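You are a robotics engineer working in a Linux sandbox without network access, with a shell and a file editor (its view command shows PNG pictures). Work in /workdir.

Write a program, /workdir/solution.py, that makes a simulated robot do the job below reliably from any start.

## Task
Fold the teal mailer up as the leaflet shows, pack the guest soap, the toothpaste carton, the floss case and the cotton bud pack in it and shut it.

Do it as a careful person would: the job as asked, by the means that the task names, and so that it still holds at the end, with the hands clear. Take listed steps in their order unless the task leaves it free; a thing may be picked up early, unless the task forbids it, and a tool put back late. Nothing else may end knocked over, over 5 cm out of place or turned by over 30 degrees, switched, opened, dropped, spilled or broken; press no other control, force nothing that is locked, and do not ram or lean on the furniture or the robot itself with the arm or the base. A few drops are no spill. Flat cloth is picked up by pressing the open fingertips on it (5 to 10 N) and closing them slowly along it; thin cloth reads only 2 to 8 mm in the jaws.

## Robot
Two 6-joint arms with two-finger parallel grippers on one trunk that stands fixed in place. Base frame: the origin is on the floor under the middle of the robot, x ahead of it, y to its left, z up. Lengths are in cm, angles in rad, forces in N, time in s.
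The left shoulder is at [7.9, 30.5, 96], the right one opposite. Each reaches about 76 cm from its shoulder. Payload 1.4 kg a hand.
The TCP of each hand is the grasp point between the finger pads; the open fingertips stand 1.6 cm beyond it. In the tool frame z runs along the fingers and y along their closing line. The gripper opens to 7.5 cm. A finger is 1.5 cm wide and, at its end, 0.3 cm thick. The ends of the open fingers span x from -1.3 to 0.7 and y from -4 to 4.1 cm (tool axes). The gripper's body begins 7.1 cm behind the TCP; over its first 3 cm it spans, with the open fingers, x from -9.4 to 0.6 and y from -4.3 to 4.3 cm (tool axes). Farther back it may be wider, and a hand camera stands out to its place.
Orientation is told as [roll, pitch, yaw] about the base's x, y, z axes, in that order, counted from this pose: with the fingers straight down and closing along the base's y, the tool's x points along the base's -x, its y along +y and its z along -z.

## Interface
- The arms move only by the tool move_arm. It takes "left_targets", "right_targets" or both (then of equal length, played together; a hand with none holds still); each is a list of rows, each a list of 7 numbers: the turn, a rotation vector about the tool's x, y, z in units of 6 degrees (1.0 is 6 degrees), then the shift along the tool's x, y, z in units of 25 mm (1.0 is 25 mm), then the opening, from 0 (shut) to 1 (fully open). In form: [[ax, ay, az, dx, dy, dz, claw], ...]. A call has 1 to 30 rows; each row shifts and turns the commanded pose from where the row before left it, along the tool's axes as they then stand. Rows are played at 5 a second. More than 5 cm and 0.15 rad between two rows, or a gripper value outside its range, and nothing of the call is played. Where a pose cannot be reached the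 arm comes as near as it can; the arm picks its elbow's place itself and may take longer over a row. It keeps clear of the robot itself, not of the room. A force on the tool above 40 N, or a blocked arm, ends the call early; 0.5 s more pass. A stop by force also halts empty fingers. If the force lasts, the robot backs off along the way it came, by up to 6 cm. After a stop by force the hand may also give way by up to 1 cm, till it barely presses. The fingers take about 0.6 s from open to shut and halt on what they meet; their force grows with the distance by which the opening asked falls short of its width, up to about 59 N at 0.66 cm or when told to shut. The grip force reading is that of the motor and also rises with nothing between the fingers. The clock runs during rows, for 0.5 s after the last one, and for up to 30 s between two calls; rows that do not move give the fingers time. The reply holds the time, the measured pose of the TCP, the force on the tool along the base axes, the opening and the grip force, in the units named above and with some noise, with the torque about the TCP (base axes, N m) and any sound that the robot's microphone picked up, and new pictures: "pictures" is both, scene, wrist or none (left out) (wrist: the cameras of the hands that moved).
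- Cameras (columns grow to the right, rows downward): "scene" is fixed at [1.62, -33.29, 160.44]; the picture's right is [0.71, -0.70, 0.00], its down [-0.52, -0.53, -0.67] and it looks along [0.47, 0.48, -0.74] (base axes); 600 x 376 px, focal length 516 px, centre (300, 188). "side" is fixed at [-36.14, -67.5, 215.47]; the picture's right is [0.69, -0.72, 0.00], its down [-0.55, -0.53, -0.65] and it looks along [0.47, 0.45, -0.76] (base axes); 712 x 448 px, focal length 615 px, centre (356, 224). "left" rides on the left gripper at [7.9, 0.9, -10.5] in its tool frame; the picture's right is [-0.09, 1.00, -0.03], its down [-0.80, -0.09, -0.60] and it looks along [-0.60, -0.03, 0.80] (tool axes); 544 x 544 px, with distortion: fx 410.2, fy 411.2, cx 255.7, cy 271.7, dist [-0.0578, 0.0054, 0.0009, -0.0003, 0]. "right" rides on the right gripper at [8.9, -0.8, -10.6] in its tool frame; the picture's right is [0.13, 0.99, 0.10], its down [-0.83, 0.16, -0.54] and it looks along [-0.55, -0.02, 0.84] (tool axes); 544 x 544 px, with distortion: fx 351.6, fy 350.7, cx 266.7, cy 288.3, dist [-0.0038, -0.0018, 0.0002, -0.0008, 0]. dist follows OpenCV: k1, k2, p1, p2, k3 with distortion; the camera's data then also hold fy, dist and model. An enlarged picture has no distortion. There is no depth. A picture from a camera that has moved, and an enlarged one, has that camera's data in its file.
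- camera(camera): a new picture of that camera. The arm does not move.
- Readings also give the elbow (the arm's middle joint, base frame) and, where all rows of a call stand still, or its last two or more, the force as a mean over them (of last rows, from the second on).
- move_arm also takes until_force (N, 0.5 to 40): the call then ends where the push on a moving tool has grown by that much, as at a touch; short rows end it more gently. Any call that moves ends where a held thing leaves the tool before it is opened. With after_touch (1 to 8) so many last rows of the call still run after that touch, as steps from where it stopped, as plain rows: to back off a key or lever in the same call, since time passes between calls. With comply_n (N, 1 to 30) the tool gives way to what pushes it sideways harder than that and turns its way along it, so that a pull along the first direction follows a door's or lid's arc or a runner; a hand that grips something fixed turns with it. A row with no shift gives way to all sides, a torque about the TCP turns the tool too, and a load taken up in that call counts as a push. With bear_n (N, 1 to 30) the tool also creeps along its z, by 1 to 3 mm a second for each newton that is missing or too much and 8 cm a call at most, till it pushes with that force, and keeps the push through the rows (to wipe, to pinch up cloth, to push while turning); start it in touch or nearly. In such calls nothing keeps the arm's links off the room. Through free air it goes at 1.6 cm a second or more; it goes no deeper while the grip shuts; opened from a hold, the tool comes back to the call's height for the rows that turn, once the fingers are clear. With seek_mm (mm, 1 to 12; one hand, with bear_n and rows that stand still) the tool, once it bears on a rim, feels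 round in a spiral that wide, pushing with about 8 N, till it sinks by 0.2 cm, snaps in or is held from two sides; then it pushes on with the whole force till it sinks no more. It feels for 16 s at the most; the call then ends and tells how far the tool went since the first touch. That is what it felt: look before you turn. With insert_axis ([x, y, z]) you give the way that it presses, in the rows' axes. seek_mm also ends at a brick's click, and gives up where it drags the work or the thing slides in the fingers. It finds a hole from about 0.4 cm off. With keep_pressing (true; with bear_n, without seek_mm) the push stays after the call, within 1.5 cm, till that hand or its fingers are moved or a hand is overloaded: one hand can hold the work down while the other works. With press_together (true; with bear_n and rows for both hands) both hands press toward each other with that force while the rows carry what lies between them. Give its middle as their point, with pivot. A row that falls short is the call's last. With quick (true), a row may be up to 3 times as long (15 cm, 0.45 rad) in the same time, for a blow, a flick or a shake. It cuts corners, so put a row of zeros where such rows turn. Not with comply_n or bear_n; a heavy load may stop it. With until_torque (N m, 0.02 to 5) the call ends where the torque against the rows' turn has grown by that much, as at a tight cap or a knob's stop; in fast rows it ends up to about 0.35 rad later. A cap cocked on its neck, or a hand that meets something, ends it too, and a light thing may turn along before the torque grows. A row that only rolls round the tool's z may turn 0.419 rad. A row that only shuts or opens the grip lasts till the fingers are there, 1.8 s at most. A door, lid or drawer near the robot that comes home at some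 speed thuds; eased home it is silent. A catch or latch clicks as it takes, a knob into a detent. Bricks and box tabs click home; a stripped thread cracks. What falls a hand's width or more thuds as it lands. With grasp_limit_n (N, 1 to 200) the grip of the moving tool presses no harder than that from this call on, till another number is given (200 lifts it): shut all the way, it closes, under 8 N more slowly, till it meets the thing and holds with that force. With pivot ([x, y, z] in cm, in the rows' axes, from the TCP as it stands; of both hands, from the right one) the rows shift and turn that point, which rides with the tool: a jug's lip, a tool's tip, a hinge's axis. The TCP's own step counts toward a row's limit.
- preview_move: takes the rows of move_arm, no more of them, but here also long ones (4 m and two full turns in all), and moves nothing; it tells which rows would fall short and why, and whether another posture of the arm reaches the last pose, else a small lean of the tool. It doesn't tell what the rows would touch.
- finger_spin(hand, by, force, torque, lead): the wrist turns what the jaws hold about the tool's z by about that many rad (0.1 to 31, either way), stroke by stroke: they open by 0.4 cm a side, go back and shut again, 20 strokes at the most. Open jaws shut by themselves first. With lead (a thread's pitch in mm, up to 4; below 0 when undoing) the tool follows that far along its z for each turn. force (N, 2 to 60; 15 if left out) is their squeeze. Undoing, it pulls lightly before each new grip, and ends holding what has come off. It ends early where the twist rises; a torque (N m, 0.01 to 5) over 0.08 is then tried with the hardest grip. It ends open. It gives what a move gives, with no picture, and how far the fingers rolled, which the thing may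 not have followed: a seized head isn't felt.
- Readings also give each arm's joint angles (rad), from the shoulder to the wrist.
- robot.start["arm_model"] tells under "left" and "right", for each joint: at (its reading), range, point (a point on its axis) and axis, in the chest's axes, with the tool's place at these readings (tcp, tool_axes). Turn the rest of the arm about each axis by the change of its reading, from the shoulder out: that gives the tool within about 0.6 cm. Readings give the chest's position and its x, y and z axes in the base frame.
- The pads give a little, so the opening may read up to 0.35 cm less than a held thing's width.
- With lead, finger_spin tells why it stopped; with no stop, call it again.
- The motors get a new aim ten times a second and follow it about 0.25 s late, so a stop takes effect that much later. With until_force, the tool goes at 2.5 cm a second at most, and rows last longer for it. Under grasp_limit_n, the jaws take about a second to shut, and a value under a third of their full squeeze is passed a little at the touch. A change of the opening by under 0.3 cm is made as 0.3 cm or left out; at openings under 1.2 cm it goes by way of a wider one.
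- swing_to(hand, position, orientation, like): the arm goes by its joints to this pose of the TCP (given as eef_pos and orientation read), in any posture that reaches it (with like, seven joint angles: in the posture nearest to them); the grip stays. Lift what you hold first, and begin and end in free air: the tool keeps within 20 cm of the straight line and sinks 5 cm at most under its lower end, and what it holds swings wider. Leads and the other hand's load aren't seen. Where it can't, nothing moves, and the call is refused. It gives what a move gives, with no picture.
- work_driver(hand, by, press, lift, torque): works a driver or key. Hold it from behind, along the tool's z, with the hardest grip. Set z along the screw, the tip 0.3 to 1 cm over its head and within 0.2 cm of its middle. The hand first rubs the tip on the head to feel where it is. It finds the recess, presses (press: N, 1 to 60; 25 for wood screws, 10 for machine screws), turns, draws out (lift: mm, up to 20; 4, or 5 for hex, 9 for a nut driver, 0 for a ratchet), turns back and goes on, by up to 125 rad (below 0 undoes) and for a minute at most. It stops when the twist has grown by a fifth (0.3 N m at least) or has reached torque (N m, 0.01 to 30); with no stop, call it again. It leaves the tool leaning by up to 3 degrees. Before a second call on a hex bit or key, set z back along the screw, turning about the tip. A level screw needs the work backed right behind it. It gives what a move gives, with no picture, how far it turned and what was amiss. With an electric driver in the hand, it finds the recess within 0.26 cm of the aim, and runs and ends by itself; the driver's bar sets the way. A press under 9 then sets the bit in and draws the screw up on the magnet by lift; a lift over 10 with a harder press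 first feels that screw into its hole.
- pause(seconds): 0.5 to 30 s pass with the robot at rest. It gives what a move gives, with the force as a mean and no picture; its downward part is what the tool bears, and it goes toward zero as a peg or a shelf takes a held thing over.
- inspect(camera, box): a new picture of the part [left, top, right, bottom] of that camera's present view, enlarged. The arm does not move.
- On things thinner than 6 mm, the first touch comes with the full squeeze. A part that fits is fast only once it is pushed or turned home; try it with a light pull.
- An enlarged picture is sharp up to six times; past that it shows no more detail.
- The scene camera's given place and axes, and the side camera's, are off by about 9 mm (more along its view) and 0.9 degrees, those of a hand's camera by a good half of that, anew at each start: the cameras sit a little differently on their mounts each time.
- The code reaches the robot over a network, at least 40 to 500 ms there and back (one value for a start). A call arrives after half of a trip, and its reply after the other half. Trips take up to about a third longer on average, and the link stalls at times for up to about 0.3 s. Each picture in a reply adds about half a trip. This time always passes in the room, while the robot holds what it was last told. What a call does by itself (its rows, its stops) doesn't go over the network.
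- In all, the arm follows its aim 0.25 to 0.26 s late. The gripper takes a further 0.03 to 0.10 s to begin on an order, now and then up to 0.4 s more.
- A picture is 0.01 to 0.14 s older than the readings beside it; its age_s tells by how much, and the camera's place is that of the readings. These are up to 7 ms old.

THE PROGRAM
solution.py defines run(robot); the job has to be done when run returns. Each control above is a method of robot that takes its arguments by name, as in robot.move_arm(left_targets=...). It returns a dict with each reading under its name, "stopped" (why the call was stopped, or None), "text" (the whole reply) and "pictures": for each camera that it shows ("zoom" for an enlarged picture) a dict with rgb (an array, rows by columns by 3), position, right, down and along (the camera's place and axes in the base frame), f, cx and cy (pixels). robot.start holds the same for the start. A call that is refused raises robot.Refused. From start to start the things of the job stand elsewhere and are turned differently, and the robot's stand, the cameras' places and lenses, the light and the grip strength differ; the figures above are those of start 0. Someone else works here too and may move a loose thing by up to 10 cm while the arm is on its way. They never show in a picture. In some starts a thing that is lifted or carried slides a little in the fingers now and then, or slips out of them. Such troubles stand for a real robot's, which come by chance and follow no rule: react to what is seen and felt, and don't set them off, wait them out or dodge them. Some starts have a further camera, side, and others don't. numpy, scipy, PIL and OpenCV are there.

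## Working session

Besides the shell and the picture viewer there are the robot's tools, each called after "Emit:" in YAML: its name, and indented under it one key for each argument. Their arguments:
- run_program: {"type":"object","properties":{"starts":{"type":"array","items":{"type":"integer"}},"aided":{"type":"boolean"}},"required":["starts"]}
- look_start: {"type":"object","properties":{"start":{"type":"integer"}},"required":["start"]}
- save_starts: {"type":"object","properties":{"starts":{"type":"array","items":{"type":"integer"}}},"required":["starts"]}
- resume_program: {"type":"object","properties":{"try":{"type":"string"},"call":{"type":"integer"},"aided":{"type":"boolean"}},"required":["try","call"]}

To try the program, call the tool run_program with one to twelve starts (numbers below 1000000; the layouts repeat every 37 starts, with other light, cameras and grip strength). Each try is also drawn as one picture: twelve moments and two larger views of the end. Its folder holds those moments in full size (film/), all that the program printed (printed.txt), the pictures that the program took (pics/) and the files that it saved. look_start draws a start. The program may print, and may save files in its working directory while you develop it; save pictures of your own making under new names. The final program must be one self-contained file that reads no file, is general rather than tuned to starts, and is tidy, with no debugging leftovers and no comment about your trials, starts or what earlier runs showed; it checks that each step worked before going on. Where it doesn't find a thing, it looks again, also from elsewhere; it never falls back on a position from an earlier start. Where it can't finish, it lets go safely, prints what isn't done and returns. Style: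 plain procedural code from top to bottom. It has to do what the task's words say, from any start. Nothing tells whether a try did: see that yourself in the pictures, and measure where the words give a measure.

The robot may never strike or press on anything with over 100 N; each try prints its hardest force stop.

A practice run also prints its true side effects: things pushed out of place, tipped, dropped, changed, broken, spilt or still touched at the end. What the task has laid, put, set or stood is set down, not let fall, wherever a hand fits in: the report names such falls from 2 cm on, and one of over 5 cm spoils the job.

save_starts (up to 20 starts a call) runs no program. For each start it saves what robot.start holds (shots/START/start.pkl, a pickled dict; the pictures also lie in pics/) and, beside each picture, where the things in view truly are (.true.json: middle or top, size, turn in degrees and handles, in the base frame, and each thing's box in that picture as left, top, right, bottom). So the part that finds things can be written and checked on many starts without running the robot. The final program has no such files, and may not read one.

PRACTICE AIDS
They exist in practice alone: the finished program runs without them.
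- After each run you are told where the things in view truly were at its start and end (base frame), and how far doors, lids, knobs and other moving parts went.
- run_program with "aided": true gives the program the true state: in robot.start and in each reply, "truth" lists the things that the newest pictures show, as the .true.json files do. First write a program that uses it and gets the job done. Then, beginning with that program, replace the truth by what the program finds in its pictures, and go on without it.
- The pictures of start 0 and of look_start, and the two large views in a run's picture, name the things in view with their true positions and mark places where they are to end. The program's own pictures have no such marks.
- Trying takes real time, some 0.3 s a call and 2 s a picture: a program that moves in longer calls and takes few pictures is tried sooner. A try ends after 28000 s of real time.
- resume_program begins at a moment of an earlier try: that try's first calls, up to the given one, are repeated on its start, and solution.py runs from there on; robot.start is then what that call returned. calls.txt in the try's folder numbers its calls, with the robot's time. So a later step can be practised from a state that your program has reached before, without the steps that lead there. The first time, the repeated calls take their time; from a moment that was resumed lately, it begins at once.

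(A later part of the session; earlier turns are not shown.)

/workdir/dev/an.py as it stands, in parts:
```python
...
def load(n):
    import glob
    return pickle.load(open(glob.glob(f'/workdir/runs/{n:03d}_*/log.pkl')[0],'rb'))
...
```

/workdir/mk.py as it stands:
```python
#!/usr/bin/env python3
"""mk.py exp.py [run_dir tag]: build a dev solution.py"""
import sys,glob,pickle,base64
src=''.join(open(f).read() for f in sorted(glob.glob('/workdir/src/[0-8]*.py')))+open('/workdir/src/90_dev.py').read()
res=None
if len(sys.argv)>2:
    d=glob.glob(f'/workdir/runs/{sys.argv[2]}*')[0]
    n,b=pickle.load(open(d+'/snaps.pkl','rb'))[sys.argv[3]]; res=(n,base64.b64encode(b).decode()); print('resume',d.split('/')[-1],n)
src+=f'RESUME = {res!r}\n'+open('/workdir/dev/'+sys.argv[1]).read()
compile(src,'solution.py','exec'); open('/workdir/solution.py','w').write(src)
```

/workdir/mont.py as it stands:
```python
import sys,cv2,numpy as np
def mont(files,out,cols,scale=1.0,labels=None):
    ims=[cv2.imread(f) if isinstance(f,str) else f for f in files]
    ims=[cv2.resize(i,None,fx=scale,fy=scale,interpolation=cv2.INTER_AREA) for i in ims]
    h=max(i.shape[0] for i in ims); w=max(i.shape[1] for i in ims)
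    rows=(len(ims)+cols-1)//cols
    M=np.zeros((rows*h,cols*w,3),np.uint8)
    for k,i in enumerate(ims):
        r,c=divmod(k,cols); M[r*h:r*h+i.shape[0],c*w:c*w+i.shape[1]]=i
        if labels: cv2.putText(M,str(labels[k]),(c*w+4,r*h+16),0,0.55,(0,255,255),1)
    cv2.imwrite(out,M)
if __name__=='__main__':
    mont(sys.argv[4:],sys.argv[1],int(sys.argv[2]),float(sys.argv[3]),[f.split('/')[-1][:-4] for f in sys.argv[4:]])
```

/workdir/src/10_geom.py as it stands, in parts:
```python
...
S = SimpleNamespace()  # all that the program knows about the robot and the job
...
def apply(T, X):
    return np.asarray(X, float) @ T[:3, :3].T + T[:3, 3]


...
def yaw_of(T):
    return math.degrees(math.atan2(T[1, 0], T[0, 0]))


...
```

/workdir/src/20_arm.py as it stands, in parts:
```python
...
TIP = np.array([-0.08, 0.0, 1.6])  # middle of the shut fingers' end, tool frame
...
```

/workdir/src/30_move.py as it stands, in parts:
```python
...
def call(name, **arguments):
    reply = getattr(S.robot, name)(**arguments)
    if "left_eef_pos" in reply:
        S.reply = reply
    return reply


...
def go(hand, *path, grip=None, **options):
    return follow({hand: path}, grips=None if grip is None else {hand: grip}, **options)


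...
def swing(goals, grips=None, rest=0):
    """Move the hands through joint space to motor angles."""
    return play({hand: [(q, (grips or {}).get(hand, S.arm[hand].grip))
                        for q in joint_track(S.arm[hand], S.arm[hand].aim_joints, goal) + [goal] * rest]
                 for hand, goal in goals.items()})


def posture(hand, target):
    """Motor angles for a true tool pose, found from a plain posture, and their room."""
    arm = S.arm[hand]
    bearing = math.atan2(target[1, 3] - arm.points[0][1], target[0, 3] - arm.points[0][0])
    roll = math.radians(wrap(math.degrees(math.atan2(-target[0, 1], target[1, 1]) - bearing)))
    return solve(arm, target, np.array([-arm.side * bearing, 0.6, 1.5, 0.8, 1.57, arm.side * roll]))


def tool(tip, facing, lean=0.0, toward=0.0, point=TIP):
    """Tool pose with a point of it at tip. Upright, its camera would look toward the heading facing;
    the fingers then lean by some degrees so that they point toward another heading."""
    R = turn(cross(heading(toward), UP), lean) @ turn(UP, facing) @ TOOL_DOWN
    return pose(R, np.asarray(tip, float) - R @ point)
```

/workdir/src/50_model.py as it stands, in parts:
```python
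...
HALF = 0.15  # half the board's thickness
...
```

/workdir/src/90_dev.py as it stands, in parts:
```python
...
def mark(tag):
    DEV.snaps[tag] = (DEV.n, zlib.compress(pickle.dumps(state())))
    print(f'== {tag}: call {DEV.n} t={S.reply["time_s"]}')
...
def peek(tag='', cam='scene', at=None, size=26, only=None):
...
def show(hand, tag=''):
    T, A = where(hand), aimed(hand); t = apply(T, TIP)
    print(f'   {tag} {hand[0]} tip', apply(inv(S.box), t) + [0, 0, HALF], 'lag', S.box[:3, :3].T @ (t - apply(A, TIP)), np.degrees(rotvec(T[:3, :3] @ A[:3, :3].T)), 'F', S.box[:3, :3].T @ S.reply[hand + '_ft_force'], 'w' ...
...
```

```bash
cd /workdir; head -24 runs/007_start2/printed.txt
```

```text
True [44.2 -1.  74. ] -84.00000000027605
[44.82  0.09 73.62] -86.22565261780173 {'name': 'teal mailer', 'centre': [44.3, 0.1, 73.8], 'size': [20.6, 11.8, 0.3], 'yaw': -86.0, 'tilt': 0, 'foot_top_z': [73.6, 73.9]} 3.603776964
left 10 [-1.03  0.53  0.29] [ 0.14 -0.77  0.03 -0.18  0.62 -0.02 -4.17 -1.42  1.5 ] [0.04 0.02 0.27 0.15] [-0.21 -0.15  0.07] [ 0.26 -0.18  0.22]
0.5739069474924434 1.349860897925242 0.7721545432828949 44
right 10 [ 0.96 -0.58  0.09] [ 0.03 -0.48 -0.07 -0.37  0.73 -0.06  1.39 -1.17  3.47] [0.02 0.   0.22 0.28] [-0.12 -0.18  1.46] [0.24 0.22 0.09]
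0.7040042574245957 1.242346090140435 0.7451069227961413 44
== cal: call 45 t=80.3
   0.9 l tip [-4.01 -0.91  1.21] lag [-0.02  0.08  0.31] [-0.04 -0.03  0.04] F [-0.09  0.21  0.6 ] w 0.0
   0.6 l tip [-4.01 -0.83  0.99] lag [-0.01  0.16  0.38] [-0.16 -0.16  0.1 ] F [ 0.09 -0.21 -0.1 ] w 0.0
   0.3 l tip [-3.96 -0.89  0.6 ] lag [0.03 0.1  0.3 ] [-0.08 -0.07 -0.01] F [-0.01 -0.1   1.3 ] w 0.0
   0 l tip [-3.97 -0.87  0.61] lag [0.02 0.12 0.61] [-0.08 -0.07  0.1 ] F [ 0.2  -0.01  1.6 ] w 0.0
   -0.3 l tip [-4.05 -0.81  0.59] lag [-0.06  0.18  0.89] [-0.08 -0.07  0.16] F [0.72 0.25 3.5 ] w 0.0
   -0.6 l tip [-4.   -0.89  0.58] lag [-0.    0.1   1.18] [-0.05 -0.03  0.1 ] F [-0.57 -1.06  4.9 ] w 0.0
   -1.0 l tip [-4.01 -0.89  0.57] lag [-0.01  0.11  1.57] [-0.05 -0.03  0.1 ] F [-1.81 -1.58  5.9 ] w 0.0
   -1.5 l tip [-3.97 -0.91  0.55] lag [0.03 0.08 2.04] [-0.04 -0.03 -0.01] F [-3.15 -2.2   9.4 ] w 0.0
   -2.0 l tip [-3.97 -0.81  0.51] lag [0.02 0.18 2.51] [-0.12 -0.12  0.04] F [-2.78 -2.62 11.7 ] w 0.0
   0.9 l tip [-17.99  -8.84   1.12] lag [0.   0.15 0.21] [ 0.04 -0.21  0.23] F [-0.48  0.33  0.1 ] w 0.0
   0.6 l tip [-17.98  -8.75   0.8 ] lag [0.02 0.24 0.19] [ 0.05 -0.21  0.23] F [ 0.07 -0.51  0.4 ] w 0.0
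   0.3 l tip [-17.97  -8.83   0.48] lag [0.02 0.16 0.17] [ 0.04 -0.2   0.23] F [0.11 0.09 0.5 ] w 0.0
   0 l tip [-17.97  -8.83   0.48] lag [0.02 0.16 0.47] [ 0.04 -0.2   0.23] F [-1.01 -3.14  5.3 ] w 0.0
   -0.3 l tip [-17.95  -8.83   0.47] lag [0.04 0.16 0.77] [-0.07 -0.18  0.28] F [-2.52 -4.84 12.1 ] w 0.0
   -0.6 l tip [-17.94  -8.84   0.48] lag [0.05 0.15 1.07] [-0.15 -0.26  0.28] F [-3.89 -5.76 16.1 ] w 0.0
   -1.0 l tip [-17.94  -8.84   0.48] lag [0.05 0.15 1.47] [-0.44 -0.31  0.27] F [-5.93 -9.43 24.3 ] w 0.0
   -1.5 l tip [-17.91  -8.85   0.45] lag [0.09 0.14 1.94] [-0.55 -0.21  0.19] F [ -7.72 -12.22  33.1 ] w 0.0
```

```bash
cd /workdir; cat > dev/x2.py <<'E'
def P(x, y, z): return apply(S.box, (x, y, z - HALF))
def mt(x, y, z, facing, lean, toward):
    y0 = yaw_of(S.box); return tool(P(x, y, z), facing + y0, lean, toward + y0)
def main(robot):
    H = lambda z: mt(2, -8.5, z, 90, 30, 0)
    swing({'left': posture('left', H(6))[0]}, {'left': 0.0}); go('left', H(1), pace=1); go('left', H(-0.6), pace=0.4); show('left', 'hold')
    F = lambda x, z, lean=30: mt(x, -8.5, z, 90, lean, 180)
    swing({'right': posture('right', F(17, 6))[0]}, {'right': 0.0}); go('right', F(17, 1), pace=1); go('right', F(17, 0.1), pace=0.3); show('right')
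    for x, z in ((16.2, 0.1), (15.8, 0.1), (15.4, 0.1), (15.2, 0.2), (15.2, 0.6), (15.1, 1.0), (15.0, 1.5), (14.3, 1.5)):
        go('right', F(x, z), pace=0.2); show('right', (x, z))
        if z > 0.15: peek(at=(12, -8, 2), size=12, only=['right front ear'])
    mark('under')
    def arc(a, r=4.3): return F(9.98 + r * math.cos(math.radians(a)) + 0.45 * math.sin(math.radians(a)), max(0.6, 0.15 + r * math.sin(math.radians(a)) - 0.45 * math.cos(math.radians(a))), 30 if a < 60 else 30 - (a - 60) * 0.5)
    for top in (45, 90):
        go('right', *[arc(a) for a in np.arange(20, top + 1, 5)], pace=0.5); show('right', top); peek(f'held {top}', at=(12, -8, 2), size=12)
        go('right', *[arc(a) for a in np.arange(top, 0, -5)], pace=0.5); peek(f'free', at=(12, -8, 2), size=12)
    call('pause', seconds=20); peek(f'later', at=(12, -8, 2), size=12)
    mark('end')
E
./mk.py x2.py 007 cal; cat > dev/pics.py <<'E'
import sys,glob,pickle,cv2,numpy as np
sys.path.insert(0,'/workdir')
from mont import mont
d=sorted(glob.glob(f'/workdir/runs/{sys.argv[1]}*'))[-1]; L=pickle.load(open(d+'/log.pkl','rb'))
cols=int(sys.argv[2]) if len(sys.argv)>2 else 4; sc=float(sys.argv[3]) if len(sys.argv)>3 else 0.7
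sel=[int(a) for a in sys.argv[4:]]
ims=[];lab=[]
for e in L:
    for c,p in (e['reply'].get('pictures') or {}).items():
        if len(sel)==2 and not sel[0]<=e['n']<=sel[1]: continue
        if len(sel) not in(0,2) and e['n'] not in sel: continue
        if not sel and 'tag' not in e: continue
        im=cv2.imdecode(p['png'],1)[...,::-1].astype(np.float32); im=np.clip(im*min(2.2,215/np.percentile(im,98)),0,255).astype(np.uint8)
        ims.append(np.ascontiguousarray(im)); lab.append(f"{e['n']} {e.get('tag',c)}")
mont(ims,'/workdir/m.png',cols,sc,lab)
E
```

```text
resume 007_start2 45
```

Emit:
resume_program:
  try: "007_start2"
  call: 45
  aided: true

```text
start 2: the program ran to its end; ended at 140 s after 29 calls; force stops 0; side effects: kit box front is still touched; picture: runs/008_start2/film.png
truly, at the start (base frame, cm): teal mailer middle [44.3, 0.1, 73.8], turned -86.0 degrees; guest soap middle [57.4, 19.9, 74.6], turned 105.0 degrees; teal mailer inside top [44.7, 0.2, 73.9], turned -86.0 degrees; toothpaste carton middle [43.6, 29.6, 74.6], turned 152.0 degrees; floss case middle [37.9, -30.4, 74.5], turned 31.0 degrees; cotton bud pack middle [35.0, -24.1, 74.5], turned -172.0 degrees; teal mailer left front ear middle [34.6, 12.1, 73.8], turned to -0.0 degrees (shut 90.0, open 0.0); teal mailer front wall middle [35.4, -0.5, 73.8], turned to 0.0 degrees (shut 90.0, open 0.0); teal mailer right front ear middle [36.3, -13.0, 73.8], turned to -0.0 degrees (shut 90.0, open 0.0); teal mailer left outer wall middle [43.3, 13.5, 73.8], turned to -0.0 degrees (shut 90.0, open 0.0); teal mailer left wall top middle [43.1, 16.9, 73.8], turned to 0.0 degrees (shut 90.0, open 0.0); teal mailer left inner wall middle [42.9, 20.2, 73.8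], turned to 0.0 degrees (shut 90.0, open 0.0); teal mailer right outer wall middle [45.2, -13.2, 73.8], turned to -0.0 degrees (shut 90.0, open 0.0); teal mailer right wall top middle [45.4, -16.6, 73.8], turned to 0.0 degrees (shut 90.0, open 0.0); teal mailer right inner wall middle [45.6, -19.9, 73.8], turned to 0.0 degrees (shut 90.0, open 0.0); teal mailer left back ear middle [52.2, 13.3, 73.8], turned to 0.0 degrees (shut 90.0, open 0.0)
truly, at the end (base frame, cm): teal mailer middle [44.3, -0.1, 73.8], turned -86.0 degrees; guest soap middle [57.4, 19.9, 74.6], turned 105.0 degrees; teal mailer inside top [44.7, -0.1, 73.9], turned -86.0 degrees; toothpaste carton middle [43.6, 29.6, 74.6], turned 152.0 degrees; floss case middle [37.9, -30.4, 74.5], turned 31.0 degrees; cotton bud pack middle [35.0, -24.1, 74.5], turned -172.0 degrees; teal mailer front wall middle [35.4, -0.7, 73.8], turned to 0.0 degrees (shut 90.0, open 0.0); teal mailer right front ear middle [36.5, -13.3, 73.8], turned to 0.0 degrees (shut 90.0, open 0.0); teal mailer right outer wall middle [45.3, -13.5, 73.8], turned to 0.0 degrees (shut 90.0, open 0.0); teal mailer right wall top middle [45.6, -16.8, 73.8], turned to -0.0 degrees (shut 90.0, open 0.0); teal mailer right inner wall middle [45.8, -20.1, 73.8], turned to -0.0 degrees (shut 90.0, open 0.0); teal mailer left front ear middle [34.6, 11.9, 73.8], turned to 0.0 degrees (shut 90.0, open 0.0); teal mailer left outer wall middle [43.4, 13.3, 73.8], turned to 0.0 degrees (shut 90.0, open 0.0); teal mailer back wall middle [53.3, 0.6, 73.8], turned to -0.0 degrees (shut 90.0, open 0.0); teal mailer right back ear middle [54.0, -12.0, 73.8], turned to 0.0 degrees (shut 90.0, open 0.0); teal mailer left wall top middle [43.1,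 16.7, 73.8], turned to -0.0 degrees (shut 90.0, open 0.0)
truly, parts that move: teal mailer left front ear turns from 90 (shut) to 0 (open) degrees: -0 at the start, -0 to -0 on the way, 0 at the end; teal mailer front wall turns from 90 (shut) to 0 (open) degrees: 0 at the start, 0 to 0 on the way, 0 at the end; teal mailer right front ear turns from 90 (shut) to 0 (open) degrees: -0 at the start, -0 to -0 on the way, 0 at the end; teal mailer left outer wall turns from 90 (shut) to 0 (open) degrees: -0 at the start, -0 to -0 on the way, 0 at the end; teal mailer left wall top turns from 90 (shut) to 0 (open) degrees: 0 at the start, 0 to 0 on the way, -0 at the end; teal mailer left inner wall turns from 90 (shut) to 0 (open) degrees: 0 at the start, 0 to 0 on the way, 0 at the end; teal mailer right outer wall turns from 90 (shut) to 0 (open) degrees: -0 at the start, -0 to -0 on the way, 0 at the end; teal mailer right wall top turns from 90 (shut) to 0 (open) degrees: 0 at the start, 0 to 0 on the way, -0 at the end
   hold l tip [ 2.23 -8.23  0.45] lag [0.23 0.27 1.04] [-0.64 -0.35 -0.03] F [ 0.27 -0.42  3.1 ] w 0.0
    r tip [17.18 -8.5   0.26] lag [0.18 0.01 0.15] [-0.31 -0.1  -0.01] F [-0.42 -1.78  0.8 ] w 0.0
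   (16.2, 0.1) r tip [16.58 -8.47  0.22] lag [0.38 0.04 0.12] [-0.37  0.03 -0.23] F [ 1.74 -1.02  2.2 ] w 0.0
   (15.8, 0.1) r tip [16.44 -8.44  0.26] lag [0.64 0.07 0.16] [-0.51  0.08 -0.4 ] F [ 2.73 -1.18  1.6 ] w 0.0
   (15.4, 0.1) r tip [15.96 -8.39  0.26] lag [0.56 0.12 0.16] [-0.58 -0.08 -0.28] F [2.33 0.45 1.2 ] w 0.0
   (15.2, 0.2) r tip [15.87 -8.41  0.28] lag [0.67 0.1  0.08] [-0.7  -0.09 -0.28] F [2.42 0.24 1.1 ] w 0.0
[56]  ([44.3, -0.1, 73.8], -86.0, 0) {'right front ear': 0.0}
   (15.2, 0.6) r tip [15.85 -8.41  0.33] lag [ 0.65  0.1  -0.27] [-0.7  -0.09 -0.28] F [ 2.33  1.85 -0.9 ] w 0.0
[58]  ([44.3, -0.1, 73.8], -86.0, 0) {'right front ear': 0.0}
   (15.1, 1.0) r tip [15.49 -8.49  0.68] lag [ 0.39  0.02 -0.32] [-0.93 -0.28  0.  ] F [ 0.29 -0.12 -0.4 ] w 0.0
[60]  ([44.3, -0.1, 73.8], -86.0, 0) {'right front ear': 0.0}
   (15.0, 1.5) r tip [15.32 -8.48  1.16] lag [ 0.32  0.03 -0.34] [-0.82 -0.27  0.01] F [ 0.33  1.98 -0.6 ] w 0.0
[62]  ([44.3, -0.1, 73.8], -86.0, 0) {'right front ear': 0.0}
   (14.3, 1.5) r tip [14.62 -8.66  1.21] lag [ 0.32 -0.15 -0.29] [-0.8   0.1  -0.09] F [-1.19  0.18 -1.4 ] w 0.0
[64]  ([44.3, -0.1, 73.8], -86.0, 0) {'right front ear': 0.0}
== under: call 64 t=106.0
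   45 r tip [13.61 -8.73  2.44] lag [ 0.27 -0.23 -0.43] [-0.76  0.14 -0.07] F [-0.95  0.86 -1.7 ] w 0.0
[66] held 45 ([44.3, -0.1, 73.8], -86.0, 0) {}
[68] free ([44.3, -0.1, 73.8], -86.0, 0) {}
   90 r tip [10.46 -8.6   4.45] lag [ 0.03 -0.1  -0.01] [ 0.33 -0.21 -0.07] F [-0.68  1.85 -0.4 ] w 0.0
[70] held 90 ([44.3, -0.1, 73.8], -86.0, 0) {}
[72] free ([44.3, -0.1, 73.8], -86.0, 0) {}
[74] later ([44.3, -0.1, 73.8], -86.0, 0) {}
== end: call 74 t=140.1
```

```bash
cd /workdir; python3 dev/pics.py 008 3 1 56 58 60
```

```text
(no output)
```

View /workdir/m.png

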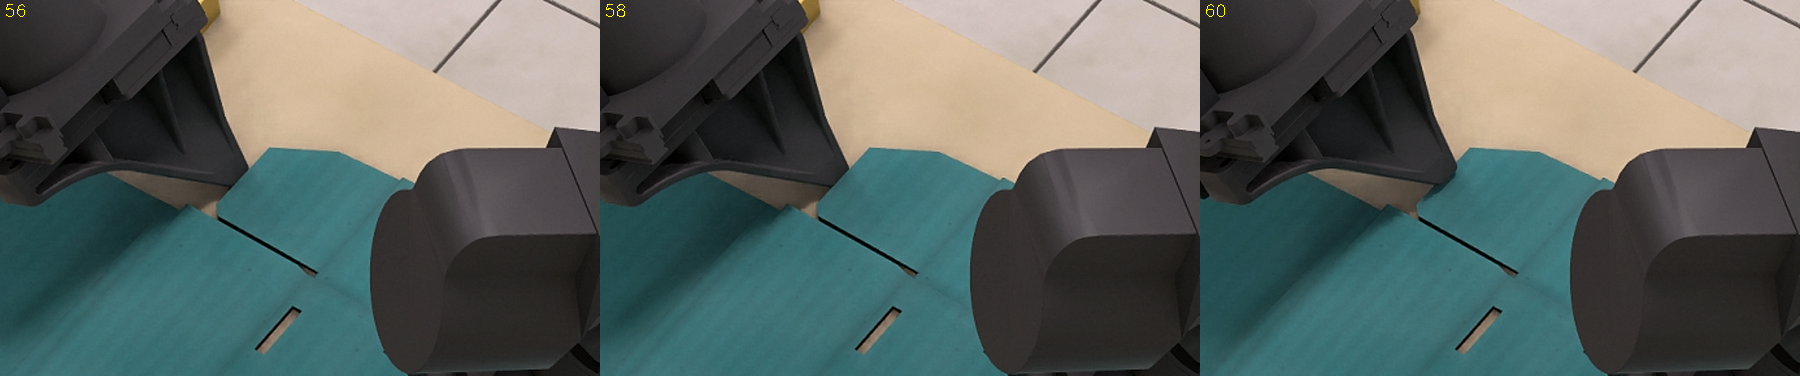

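```bash
cd /workdir; cat >> src/90_dev.py <<'E'
def P(x, y, z): return apply(S.box, (x, y, z - HALF))
def mt(x, y, z, facing, lean=0, toward=0, point=TIP):
    y0 = yaw_of(S.box); return tool(P(x, y, z), facing + y0, lean, toward + y0, point)
E
cat > dev/x2.py <<'E'
def main(robot):
    H = lambda z: mt(2, -8.5, z, 90, 30, 0)
    swing({'left': posture('left', H(6))[0]}, {'left': 0.0}); go('left', H(1), pace=1); go('left', H(-2.0), pace=0.4); show('left', 'hold')
    mark('held')
    first = True
    for lean, pre, g in ((30, 1.5, 0), (10, 1.5, 0), (0, 1.5, 0), (45, 1.5, 0), (45, 1.5, 0.4), (58, 1.5, 0.6), (20, 0.9, 0)):
        pt = np.array([-0.08, 0, 1.6]) if g == 0 else np.array([-0.08, -(g * 3.75 + 0.1), 1.6])
        F = lambda x, z: mt(x, -8.9, z, 90, lean, 180, pt)
        if first: swing({'right': posture('right', F(17, 6))[0]}, {'right': 0.0}); first = False
        print('---', lean, pre, g)
        go('right', F(17.5, 3), grip=g); go('right', F(17, 0.8), pace=1); go('right', F(17, -0.1), pace=0.3)
        go('right', F(15.9 - pre, -0.1), pace=0.3); show('right', 'pushed')
        go('right', F(15.9 - pre, 1.0), pace=0.2); show('right', 'up1')
        go('right', F(15.7 - pre, 2.0), pace=0.2); show('right', 'up2'); peek(f'{lean} {pre} {g}', at=(12, -8, 2), size=10, only=['right front ear'])
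        go('right', F(17.5, 2), pace=1); 
    peek('end')
E
./mk.py x2.py 007 cal
```

```text
resume 007_start2 45
```

Emit:
resume_program:
  try: "007_start2"
  call: 45
  aided: true

```text
start 2: the program ran to its end; ended at 176 s after 61 calls; force stops 0; side effects: kit box front is still touched; picture: runs/009_start2/film.png
truly, at the start (base frame, cm): teal mailer middle [44.3, 0.1, 73.8], turned -86.0 degrees; guest soap middle [57.4, 19.9, 74.6], turned 105.0 degrees; teal mailer inside top [44.7, 0.2, 73.9], turned -86.0 degrees; toothpaste carton middle [43.6, 29.6, 74.6], turned 152.0 degrees; floss case middle [37.9, -30.4, 74.5], turned 31.0 degrees; cotton bud pack middle [35.0, -24.1, 74.5], turned -172.0 degrees; teal mailer left front ear middle [34.6, 12.1, 73.8], turned to -0.0 degrees (shut 90.0, open 0.0); teal mailer front wall middle [35.4, -0.5, 73.8], turned to 0.0 degrees (shut 90.0, open 0.0); teal mailer right front ear middle [36.3, -13.0, 73.8], turned to -0.0 degrees (shut 90.0, open 0.0); teal mailer left outer wall middle [43.3, 13.5, 73.8], turned to -0.0 degrees (shut 90.0, open 0.0); teal mailer left wall top middle [43.1, 16.9, 73.8], turned to 0.0 degrees (shut 90.0, open 0.0); teal mailer left inner wall middle [42.9, 20.2, 73.8], turned to 0.0 degrees (shut 90.0, open 0.0); teal mailer right outer wall middle [45.2, -13.2, 73.8], turned to -0.0 degrees (shut 90.0, open 0.0); teal mailer right wall top middle [45.4, -16.6, 73.8], turned to 0.0 degrees (shut 90.0, open 0.0); teal mailer right inner wall middle [45.6, -19.9, 73.8], turned to 0.0 degrees (shut 90.0, open 0.0); teal mailer left back ear middle [52.2, 13.3, 73.8], turned to 0.0 degrees (shut 90.0, open 0.0)
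truly, at the end (base frame, cm): teal mailer middle [44.6, -0.6, 73.8], turned -86.0 degrees; guest soap middle [57.4, 19.9, 74.6], turned 105.0 degrees; teal mailer inside top [45.0, -0.6, 73.9], turned -86.0 degrees; toothpaste carton middle [43.6, 29.6, 74.6], turned 152.0 degrees; floss case middle [37.9, -30.4, 74.5], turned 31.0 degrees; cotton bud pack middle [34.9, -23.9, 74.5], turned -172.0 degrees; teal mailer front wall middle [35.7, -1.3, 73.8], turned to 0.0 degrees (shut 90.0, open 0.0); teal mailer right front ear middle [36.7, -13.8, 73.8], turned to 1.3 degrees (shut 90.0, open 0.0); teal mailer right wall top middle [45.8, -17.4, 73.8], turned to -0.0 degrees (shut 90.0, open 0.0); teal mailer right inner wall middle [46.0, -20.7, 73.8], turned to -0.0 degrees (shut 90.0, open 0.0); teal mailer right outer wall middle [45.6, -14.0, 73.8], turned to 0.0 degrees (shut 90.0, open 0.0); teal mailer left front ear middle [35.0, 11.3, 73.8], turned to 0.0 degrees (shut 90.0, open 0.0); teal mailer left outer wall middle [43.7, 12.7, 73.8], turned to 0.0 degrees (shut 90.0, open 0.0); teal mailer back wall middle [53.6, 0.0, 73.8], turned to -0.0 degrees (shut 90.0, open 0.0); teal mailer right back ear middle [54.3, -12.6, 73.8], turned to 0.0 degrees (shut 90.0, open 0.0); teal mailer left wall top middle [43.5, 16.1, 73.8], turned to -0.0 degrees (shut 90.0, open 0.0)
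truly, parts that move: teal mailer left front ear turns from 90 (shut) to 0 (open) degrees: -0 at the start, -0 to -0 on the way, 0 at the end; teal mailer front wall turns from 90 (shut) to 0 (open) degrees: 0 at the start, 0 to 0 on the way, 0 at the end; teal mailer right front ear turns from 90 (shut) to 0 (open) degrees: -0 at the start, -0 to 14.9 on the way, 1.3 at the end; teal mailer left outer wall turns from 90 (shut) to 0 (open) degrees: -0 at the start, -0 to -0 on the way, 0 at the end; teal mailer left wall top turns from 90 (shut) to 0 (open) degrees: 0 at the start, 0 to 0 on the way, -0 at the end; teal mailer left inner wall turns from 90 (shut) to 0 (open) degrees: 0 at the start, 0 to 0 on the way, 0 at the end; teal mailer right outer wall turns from 90 (shut) to 0 (open) degrees: -0 at the start, -0 to -0 on the way, 0 at the end; teal mailer right wall top turns from 90 (shut) to 0 (open) degrees: 0 at the start, 0 to 0 on the way, -0 at the end
0.0
[56] 30 1.5 0 ([44.5, -0.8, 73.8], -86.0, 0) {'right front ear': 0.2}
--- 10 1.5 0
   pushed r tip [16.54 -8.87  0.15] lag [2.14 0.03 0.25] [-3.75 -0.21 -0.24] F [5.81 0.02 5.3 ] w 0.0
   up1 r tip [16.57 -8.85  0.39] lag [ 2.17  0.05 -0.61] [-3.75 -0.21 -0.24] F [4.16 0.73 0.  ] w 0.0
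   up2 r tip [16.42 -8.87  1.39] lag [ 2.21  0.03 -0.61] [-4.25 -0.45 -0.02] F [ 3.87  0.95 -0.3 ] w 0.0
[64] 10 1.5 0 ([44.5, -0.8, 73.8], -86.0, 0) {'right front ear': 12.3}
--- 0 1.5 0
   pushed r tip [16.61 -8.88  0.19] lag [2.21 0.02 0.29] [-3.87 -0.35  0.21] F [ 4.54 -1.    2.6 ] w 0.0
   up1 r tip [16.61 -8.86  0.61] lag [ 2.21  0.04 -0.39] [-4.12 -0.27  0.21] F [ 3.03  0.3  -2.2 ] w 0.0
   up2 r tip [16.42 -8.87  1.64] lag [ 2.21  0.04 -0.36] [-4.   -0.37  0.21] F [4.72 1.69 0.7 ] w 0.0
[72] 0 1.5 0 ([44.5, -0.8, 73.8], -86.0, 0) {'right front ear': 14.9}
--- 45 1.5 0
   pushed r tip [16.26 -8.31  0.25] lag [1.86 0.6  0.35] [-2.07 -0.1  -1.7 ] F [9.42 1.48 5.4 ] w 0.0
   up1 r tip [16.23 -8.47  0.35] lag [ 1.83  0.44 -0.66] [-3.01 -0.49 -1.34] F [ 8.18  0.96 -0.4 ] w 0.0
   up2 r tip [14.53 -8.9   1.56] lag [ 0.33  0.   -0.44] [-1.32 -0.09  0.07] F [-0.35  0.82 -0.8 ] w 0.0
[80] 45 1.5 0 ([44.6, -0.6, 73.8], -86.0, 0) {'right front ear': 1.2}
--- 45 1.5 0.4
   pushed r tip [14.97 -8.41  1.36] lag [1.7  0.5  0.33] [-2.24  0.16 -1.66] F [ 9.11 -1.6   6.9 ] w 3.01
   up1 r tip [15.01 -8.44  1.45] lag [ 1.74  0.47 -0.69] [-3.09 -0.45 -1.31] F [6.22 1.59 0.  ] w 3.04
   up2 r tip [14.9  -8.46  2.26] lag [ 1.83  0.44 -0.87] [-3.9  -1.06 -0.85] F [6.36 0.68 0.9 ] w 3.04
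[88] 45 1.5 0.4 ([44.6, -0.6, 73.8], -86.0, 0) {'right front ear': 9.7}
--- 58 1.5 0.6
   pushed r tip [14.77 -8.71  2.5 ] lag [1.61 0.19 0.6 ] [-1.24  1.36 -2.12] F [10.97 -0.82  5.7 ] w 4.51
   up1 r tip [14.71 -8.75  2.54] lag [ 1.56  0.16 -0.46] [-2.79  0.64 -1.45] F [5.2  1.36 0.2 ] w 4.51
   up2 r tip [13.36 -9.01  3.69] lag [ 0.41 -0.11 -0.3 ] [-1.24  0.15 -0.01] F [0.05 0.7  0.2 ] w 4.51
[96] 58 1.5 0.6 ([44.6, -0.6, 73.8], -86.0, 0) {'right front ear': 0.3}
--- 20 0.9 0
   pushed r tip [16.37 -8.99  0.22] lag [ 1.37 -0.08  0.32] [-1.64  0.41 -0.64] F [ 4.08 -0.37  3.7 ] w 0.0
   up1 r tip [16.36 -8.97  0.64] lag [ 1.36 -0.07 -0.36] [-2.13  0.18 -0.47] F [ 3.67 -0.54 -1.4 ] w 0.0
   up2 r tip [15.32 -9.21  1.82] lag [ 0.52 -0.3  -0.18] [-1.04  0.31  0.07] F [ 0.87 -0.56  0.1 ] w 0.0
[104] 20 0.9 0 ([44.6, -0.6, 73.8], -86.0, 0) {'right front ear': 1.3}
[106] end ([44.6, -0.6, 73.8], -86.0, 0) {}
```

```bash
cd /workdir && ls && ls src dev runs && cat mk.py && cat src/10_geom.py src/20_arm.py src/30_move.py
```

```text
cal.pkl
dev
m.png
m2.png
mk.py
mk.sh
mont.py
mosaic.npy
pics
runs
shots
solution.py
src
start0
dev:
a1.py
a2.py
a3.py
a4.py
a5.py
a6.py
an.py
base.py
e1.py
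e2.py
e3.py
e4.py
pics.py
vis.py
x1.py
x2.py

runs:
002_start0
003_start0
004_start0
005_start0
006_start0
006_start2
006_start3
007_start2
008_start2
009_start2

src:
10_geom.py
20_arm.py
30_move.py
40_see.py
50_model.py
60_calib.py
90_dev.py
#!/usr/bin/env python3
"""mk.py exp.py [run_dir tag]: build a dev solution.py"""
import sys,glob,pickle,base64
src=''.join(open(f).read() for f in sorted(glob.glob('/workdir/src/[0-8]*.py')))+open('/workdir/src/90_dev.py').read()
res=None
if len(sys.argv)>2:
    d=glob.glob(f'/workdir/runs/{sys.argv[2]}*')[0]
    n,b=pickle.load(open(d+'/snaps.pkl','rb'))[sys.argv[3]]; res=(n,base64.b64encode(b).decode()); print('resume',d.split('/')[-1],n)
src+=f'RESUME = {res!r}\n'+open('/workdir/dev/'+sys.argv[1]).read()
compile(src,'solution.py','exec'); open('/workdir/solution.py','w').write(src)
import math
from types import SimpleNamespace

import cv2
import numpy as np
from scipy.ndimage import map_coordinates
from scipy.optimize import least_squares
from scipy.spatial.transform import Rotation

HANDS = ("left", "right")
UP = np.array([0.0, 0.0, 1.0])
S = SimpleNamespace()  # all that the program knows about the robot and the job


class Failed(Exception):
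    """A step could not be done."""


# ---------------------------------------------------------------- geometry

def unit(v):
    v = np.asarray(v, float)
    return v / (np.linalg.norm(v) + 1e-12)


def cross(a, b):
    return np.array([a[1] * b[2] - a[2] * b[1], a[2] * b[0] - a[0] * b[2], a[0] * b[1] - a[1] * b[0]])


def rot(v):
    """Rotation matrix of a rotation vector."""
    a = math.sqrt(v[0] * v[0] + v[1] * v[1] + v[2] * v[2])
    if a < 1e-12:
        return np.eye(3)
    x, y, z, c, s = v[0] / a, v[1] / a, v[2] / a, math.cos(a), math.sin(a)
    t = 1 - c
    return np.array([[c + x * x * t, x * y * t - z * s, x * z * t + y * s],
                     [x * y * t + z * s, c + y * y * t, y * z * t - x * s],
                     [x * z * t - y * s, y * z * t + x * s, c + z * z * t]])


def turn(axis, degrees):
    return rot(unit(axis) * math.radians(degrees))


def rotvec(R):
    v = np.array([R[2, 1] - R[1, 2], R[0, 2] - R[2, 0], R[1, 0] - R[0, 1]]) / 2
    s, c = math.sqrt(v @ v), (R[0, 0] + R[1, 1] + R[2, 2] - 1) / 2
    if c < -0.9:
        return Rotation.from_matrix(R).as_rotvec()
    return v * (math.atan2(s, c) / s) if s > 1e-9 else v


def pose(R=None, p=(0, 0, 0)):
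    T = np.eye(4)
    if R is not None:
        T[:3, :3] = R
    T[:3, 3] = p
    return T


def inv(T):
    return pose(T[:3, :3].T, -T[:3, :3].T @ T[:3, 3])


def apply(T, X):
    return np.asarray(X, float) @ T[:3, :3].T + T[:3, 3]


def nudge(x):
    """Pose of a shift x[:3] and a rotation vector x[3:]."""
    return pose(rot(x[3:6]), x[:3])


def offset(T):
    return np.concatenate([T[:3, 3], rotvec(T[:3, :3])])


def shifted(T, d):
    return pose(T[:3, :3], T[:3, 3] + np.asarray(d, float))


def blend(A, B, t):
    return pose(A[:3, :3] @ rot(t * rotvec(A[:3, :3].T @ B[:3, :3])), A[:3, 3] + t * (B[:3, 3] - A[:3, 3]))


def upright(x, y, z, yaw):
    return pose(turn(UP, yaw), (x, y, z))


def yaw_of(T):
    return math.degrees(math.atan2(T[1, 0], T[0, 0]))


def wrap(degrees):
    return (degrees + 180) % 360 - 180


def heading(degrees):
    return np.array([math.cos(math.radians(degrees)), math.sin(math.radians(degrees)), 0.0])


def orthonormal(R):
    u, _, vt = np.linalg.svd(R)
    return u @ vt


# ---------------------------------------------------------------- arm model

JOINTS = [0, 1, 3, 4, 5, 6]
TOOL_DOWN = np.diag([-1.0, 1.0, -1.0])
TIP = np.array([-0.08, 0.0, 1.6])  # middle of the shut fingers' end, tool frame
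LINK_MASSES = (1.5, 1.0, 0.45, 0.4, 0.7)
# Errors of an arm: its mount (6), its joints' zeros (6), their sag under load (4), its camera's seat (6).
ERROR_MEAN = np.r_[np.zeros(12), np.radians([0.04, 0.04, 0.2, 0.1]), np.zeros(6)]
ERROR_SPREAD = np.r_[1.5, 1.0, 1.0, np.radians([0.5, 0.6, 0.3, 0.7, 0.8, 0.8, 3.5, 2.0, 2.5, 0.04, 0.06, 0.15, 0.2]),
                     0.4, 0.4, 0.8, np.radians([0.4, 0.4, 0.4])]


def new_arm(start, hand):
    model = start["arm_model"][hand]
    chest = pose(orthonormal(np.array(start["chest axes"]).T), start["chest position"])
    arm = SimpleNamespace(
        at=np.array(model["at"])[JOINTS], limits=np.array(model["range"])[JOINTS],
        points=apply(chest, np.array(model["point"])[JOINTS]),
        axes=np.array([unit(chest[:3, :3] @ a) for a in np.array(model["axis"])[JOINTS]]),
        tool=chest @ pose(orthonormal(np.array(model["tool_axes"]).T), model["tcp"]),
        error=ERROR_MEAN.copy(), aim=read_pose(start, hand), grip=min(1.0, start[hand + "_gripper_width"] / 7.5),
        side=1 if hand == "left" else -1, views=[], tips=None, lens=None, seat=None)
    arm.aim_joints = np.array(start[hand + "_joint angles"])[JOINTS]
    return arm


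def read_pose(reply, hand):
    return pose(Rotation.from_euler("xyz", reply[hand + "_orientation"]).as_matrix() @ TOOL_DOWN, reply[hand + "_eef_pos"])


def chain(arm, q):
    """Tool pose, joint axes and joint places at the joint angles q."""
    R, p, axes, points = np.eye(3), np.zeros(3), [], []
    for axis, point, angle in zip(arm.axes, arm.points, q - arm.at):
        axes.append(R @ axis)
        points.append(R @ point + p)
        R = R @ rot(axis * angle)
        p = points[-1] - R @ point
    return pose(R, p) @ arm.tool, np.array(axes), np.array(points)


def gravity_load(arm, q):
    T, axes, points = chain(arm, q)
    centres = [(points[1] + points[2]) / 2, (points[2] + points[3]) / 2, points[4], points[5], apply(T, (-4.4, 0, -9))]
    load = np.zeros(4)
    for j in range(1, 5):
        lever = sum(m * (c - points[j]) for m, c in zip(LINK_MASSES[j - 1:], centres[j - 1:]))
        load[j - 1] = 0.0981 * (axes[j][1] * lever[0] - axes[j][0] * lever[1])
    return load


def mount(arm, error):
    return pose(p=arm.points[0]) @ nudge(error[:6]) @ pose(p=-arm.points[0])


def joint_slip(error, load):
    return error[6:12] + np.r_[0, error[12:16] * load, 0]


def true_pose(arm, q, error=None, load=None):
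    """Where the tool really is when the motors read q."""
    error = arm.error if error is None else error
    load = gravity_load(arm, q) if load is None else load
    return mount(arm, error) @ chain(arm, q + joint_slip(error, load))[0]


def solve_chain(arm, target, q, rounds=40):
    """Joint angles for a tool pose of the ideal arm, and what is left of the distance."""
    weight, miss = np.array([1, 1, 1, 20, 20, 20.0]), 1e9
    for _ in range(rounds):
        T, axes, points = chain(arm, q)
        e = np.concatenate([target[:3, 3] - T[:3, 3], rotvec(target[:3, :3] @ T[:3, :3].T)]) * weight
        before, miss = miss, math.sqrt(e @ e)
        if miss < 2e-3 or abs(before - miss) < 1e-4:
            break
        J = np.vstack([np.cross(axes, T[:3, 3] - points).T, axes.T]) * weight[:, None]
        step = np.linalg.solve(J.T @ J + 0.3 * np.eye(6), J.T @ e)
        q = np.clip(q + step * min(1, 0.4 / (np.abs(step).max() + 1e-9)), arm.limits[:, 0] - 0.15, arm.limits[:, 1] + 0.15)
    return q, miss


def solve(arm, target, q):
    """Motor angles that bring the tool truly to the target, and their room to the joints' ends (below 0: out of reach)."""
    real, miss = solve_chain(arm, inv(mount(arm, arm.error)) @ target, q + arm.error[6:12])
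    q = real - joint_slip(arm.error, gravity_load(arm, real))
    room = min((q - arm.limits[:, 0]).min(), (arm.limits[:, 1] - q).min(), q[2] - 0.42)
    return q, room if miss < 0.02 else min(room, 0) - miss


def motor_angles(hand):
    """The joints' readings, sharpened by the steadier reading of the tool's pose."""
    return solve_chain(S.arm[hand], read_pose(S.reply, hand), np.array(S.reply[hand + "_joint angles"])[JOINTS])[0]


def where(hand):
    return true_pose(S.arm[hand], motor_angles(hand))


def aimed(hand):
    return true_pose(S.arm[hand], S.arm[hand].aim_joints)


def width(hand):
    return S.reply[hand + "_gripper_width"]


# ---------------------------------------------------------------- motion

def call(name, **arguments):
    reply = getattr(S.robot, name)(**arguments)
    if "left_eef_pos" in reply:
        S.reply = reply
    return reply


def resync(hand):
    arm = S.arm[hand]
    arm.aim, arm.aim_joints = read_pose(S.reply, hand), motor_angles(hand)


def play(tracks, **options):
    """Play lists of (motor angles, opening), one for each moving hand. Tells whether all rows ran."""
    count = max(len(track) for track in tracks.values())
    for first in range(0, count, 30):
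        rows = {}
        for hand, track in tracks.items():
            arm, rows[hand + "_targets"] = S.arm[hand], []
            for i in range(first, min(first + 30, count)):
                q, grip = track[min(i, len(track) - 1)]
                T = chain(arm, q)[0]
                step = offset(inv(arm.aim) @ T)
                rows[hand + "_targets"].append([*map(float, step[3:] / math.radians(6)), *map(float, step[:3] / 2.5), float(grip)])
                arm.aim, arm.aim_joints, arm.grip = T, q, grip
        reply = call("move_arm", pictures="none", **rows, **options)
        if reply["stopped"] or any("reach" in key for key in reply):
            S.halt = reply["stopped"] or next(str(reply[key]) for key in reply if "reach" in key)
            for hand in tracks:
                resync(hand)
            return False
    return True


def steps_between(A, B, pace):
    d = offset(inv(A) @ B)
    return max(1, math.ceil(max(np.linalg.norm(d[:3]) / pace, np.linalg.norm(d[3:]) / min(0.11, 0.09 * pace)) - 1e-6))


def follow(paths, pace=2.5, grips=None, rest=0, **options):
    """Move the hands through lists of true tool poses (of equal length), at pace cm a row."""
    grips = grips or {}
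    tracks = {hand: [] for hand in paths}
    last = {hand: (aimed(hand), S.arm[hand].aim_joints) for hand in paths}
    for k in range(max(len(path) for path in paths.values())):
        goals = {hand: path[min(k, len(path) - 1)] for hand, path in paths.items()}
        count = max(steps_between(last[hand][0], goal, pace) for hand, goal in goals.items())
        for hand, goal in goals.items():
            begin, q = last[hand]
            for i in range(count):
                q, room = solve(S.arm[hand], blend(begin, goal, (i + 1) / count), q)
                if room < 0:
                    raise Failed(f"the {hand} hand cannot reach {np.round(goal[:3, 3], 1)}")
                tracks[hand].append((q, grips.get(hand, S.arm[hand].grip)))
            last[hand] = goal, q
    return play({hand: track + track[-1:] * rest for hand, track in tracks.items()}, **options)


def go(hand, *path, grip=None, **options):
    return follow({hand: path}, grips=None if grip is None else {hand: grip}, **options)


def set_grip(hand, opening, **options):
    return play({hand: [(S.arm[hand].aim_joints, opening)] * 2}, **options)


def joint_track(arm, begin, end, pace=3.0):
    """Motor angles on the straight way through joint space, in steps that a row can take."""
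    count = 1
    while True:
        track = [begin + (end - begin) * i / count for i in range(count + 1)]
        poses = [chain(arm, q)[0] for q in track]
        need = max(steps_between(a, b, pace) for a, b in zip(poses, poses[1:]))
        if need == 1:
            return track[1:]
        count = count * need if count == 1 else count + max(1, count // 6)


def swing(goals, grips=None, rest=0):
    """Move the hands through joint space to motor angles."""
    return play({hand: [(q, (grips or {}).get(hand, S.arm[hand].grip))
                        for q in joint_track(S.arm[hand], S.arm[hand].aim_joints, goal) + [goal] * rest]
                 for hand, goal in goals.items()})


def posture(hand, target):
    """Motor angles for a true tool pose, found from a plain posture, and their room."""
    arm = S.arm[hand]
    bearing = math.atan2(target[1, 3] - arm.points[0][1], target[0, 3] - arm.points[0][0])
    roll = math.radians(wrap(math.degrees(math.atan2(-target[0, 1], target[1, 1]) - bearing)))
    return solve(arm, target, np.array([-arm.side * bearing, 0.6, 1.5, 0.8, 1.57, arm.side * roll]))


def tool(tip, facing, lean=0.0, toward=0.0, point=TIP):
    """Tool pose with a point of it at tip. Upright, its camera would look toward the heading facing;
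    the fingers then lean by some degrees so that they point toward another heading."""
    R = turn(cross(heading(toward), UP), lean) @ turn(UP, facing) @ TOOL_DOWN
    return pose(R, np.asarray(tip, float) - R @ point)
```

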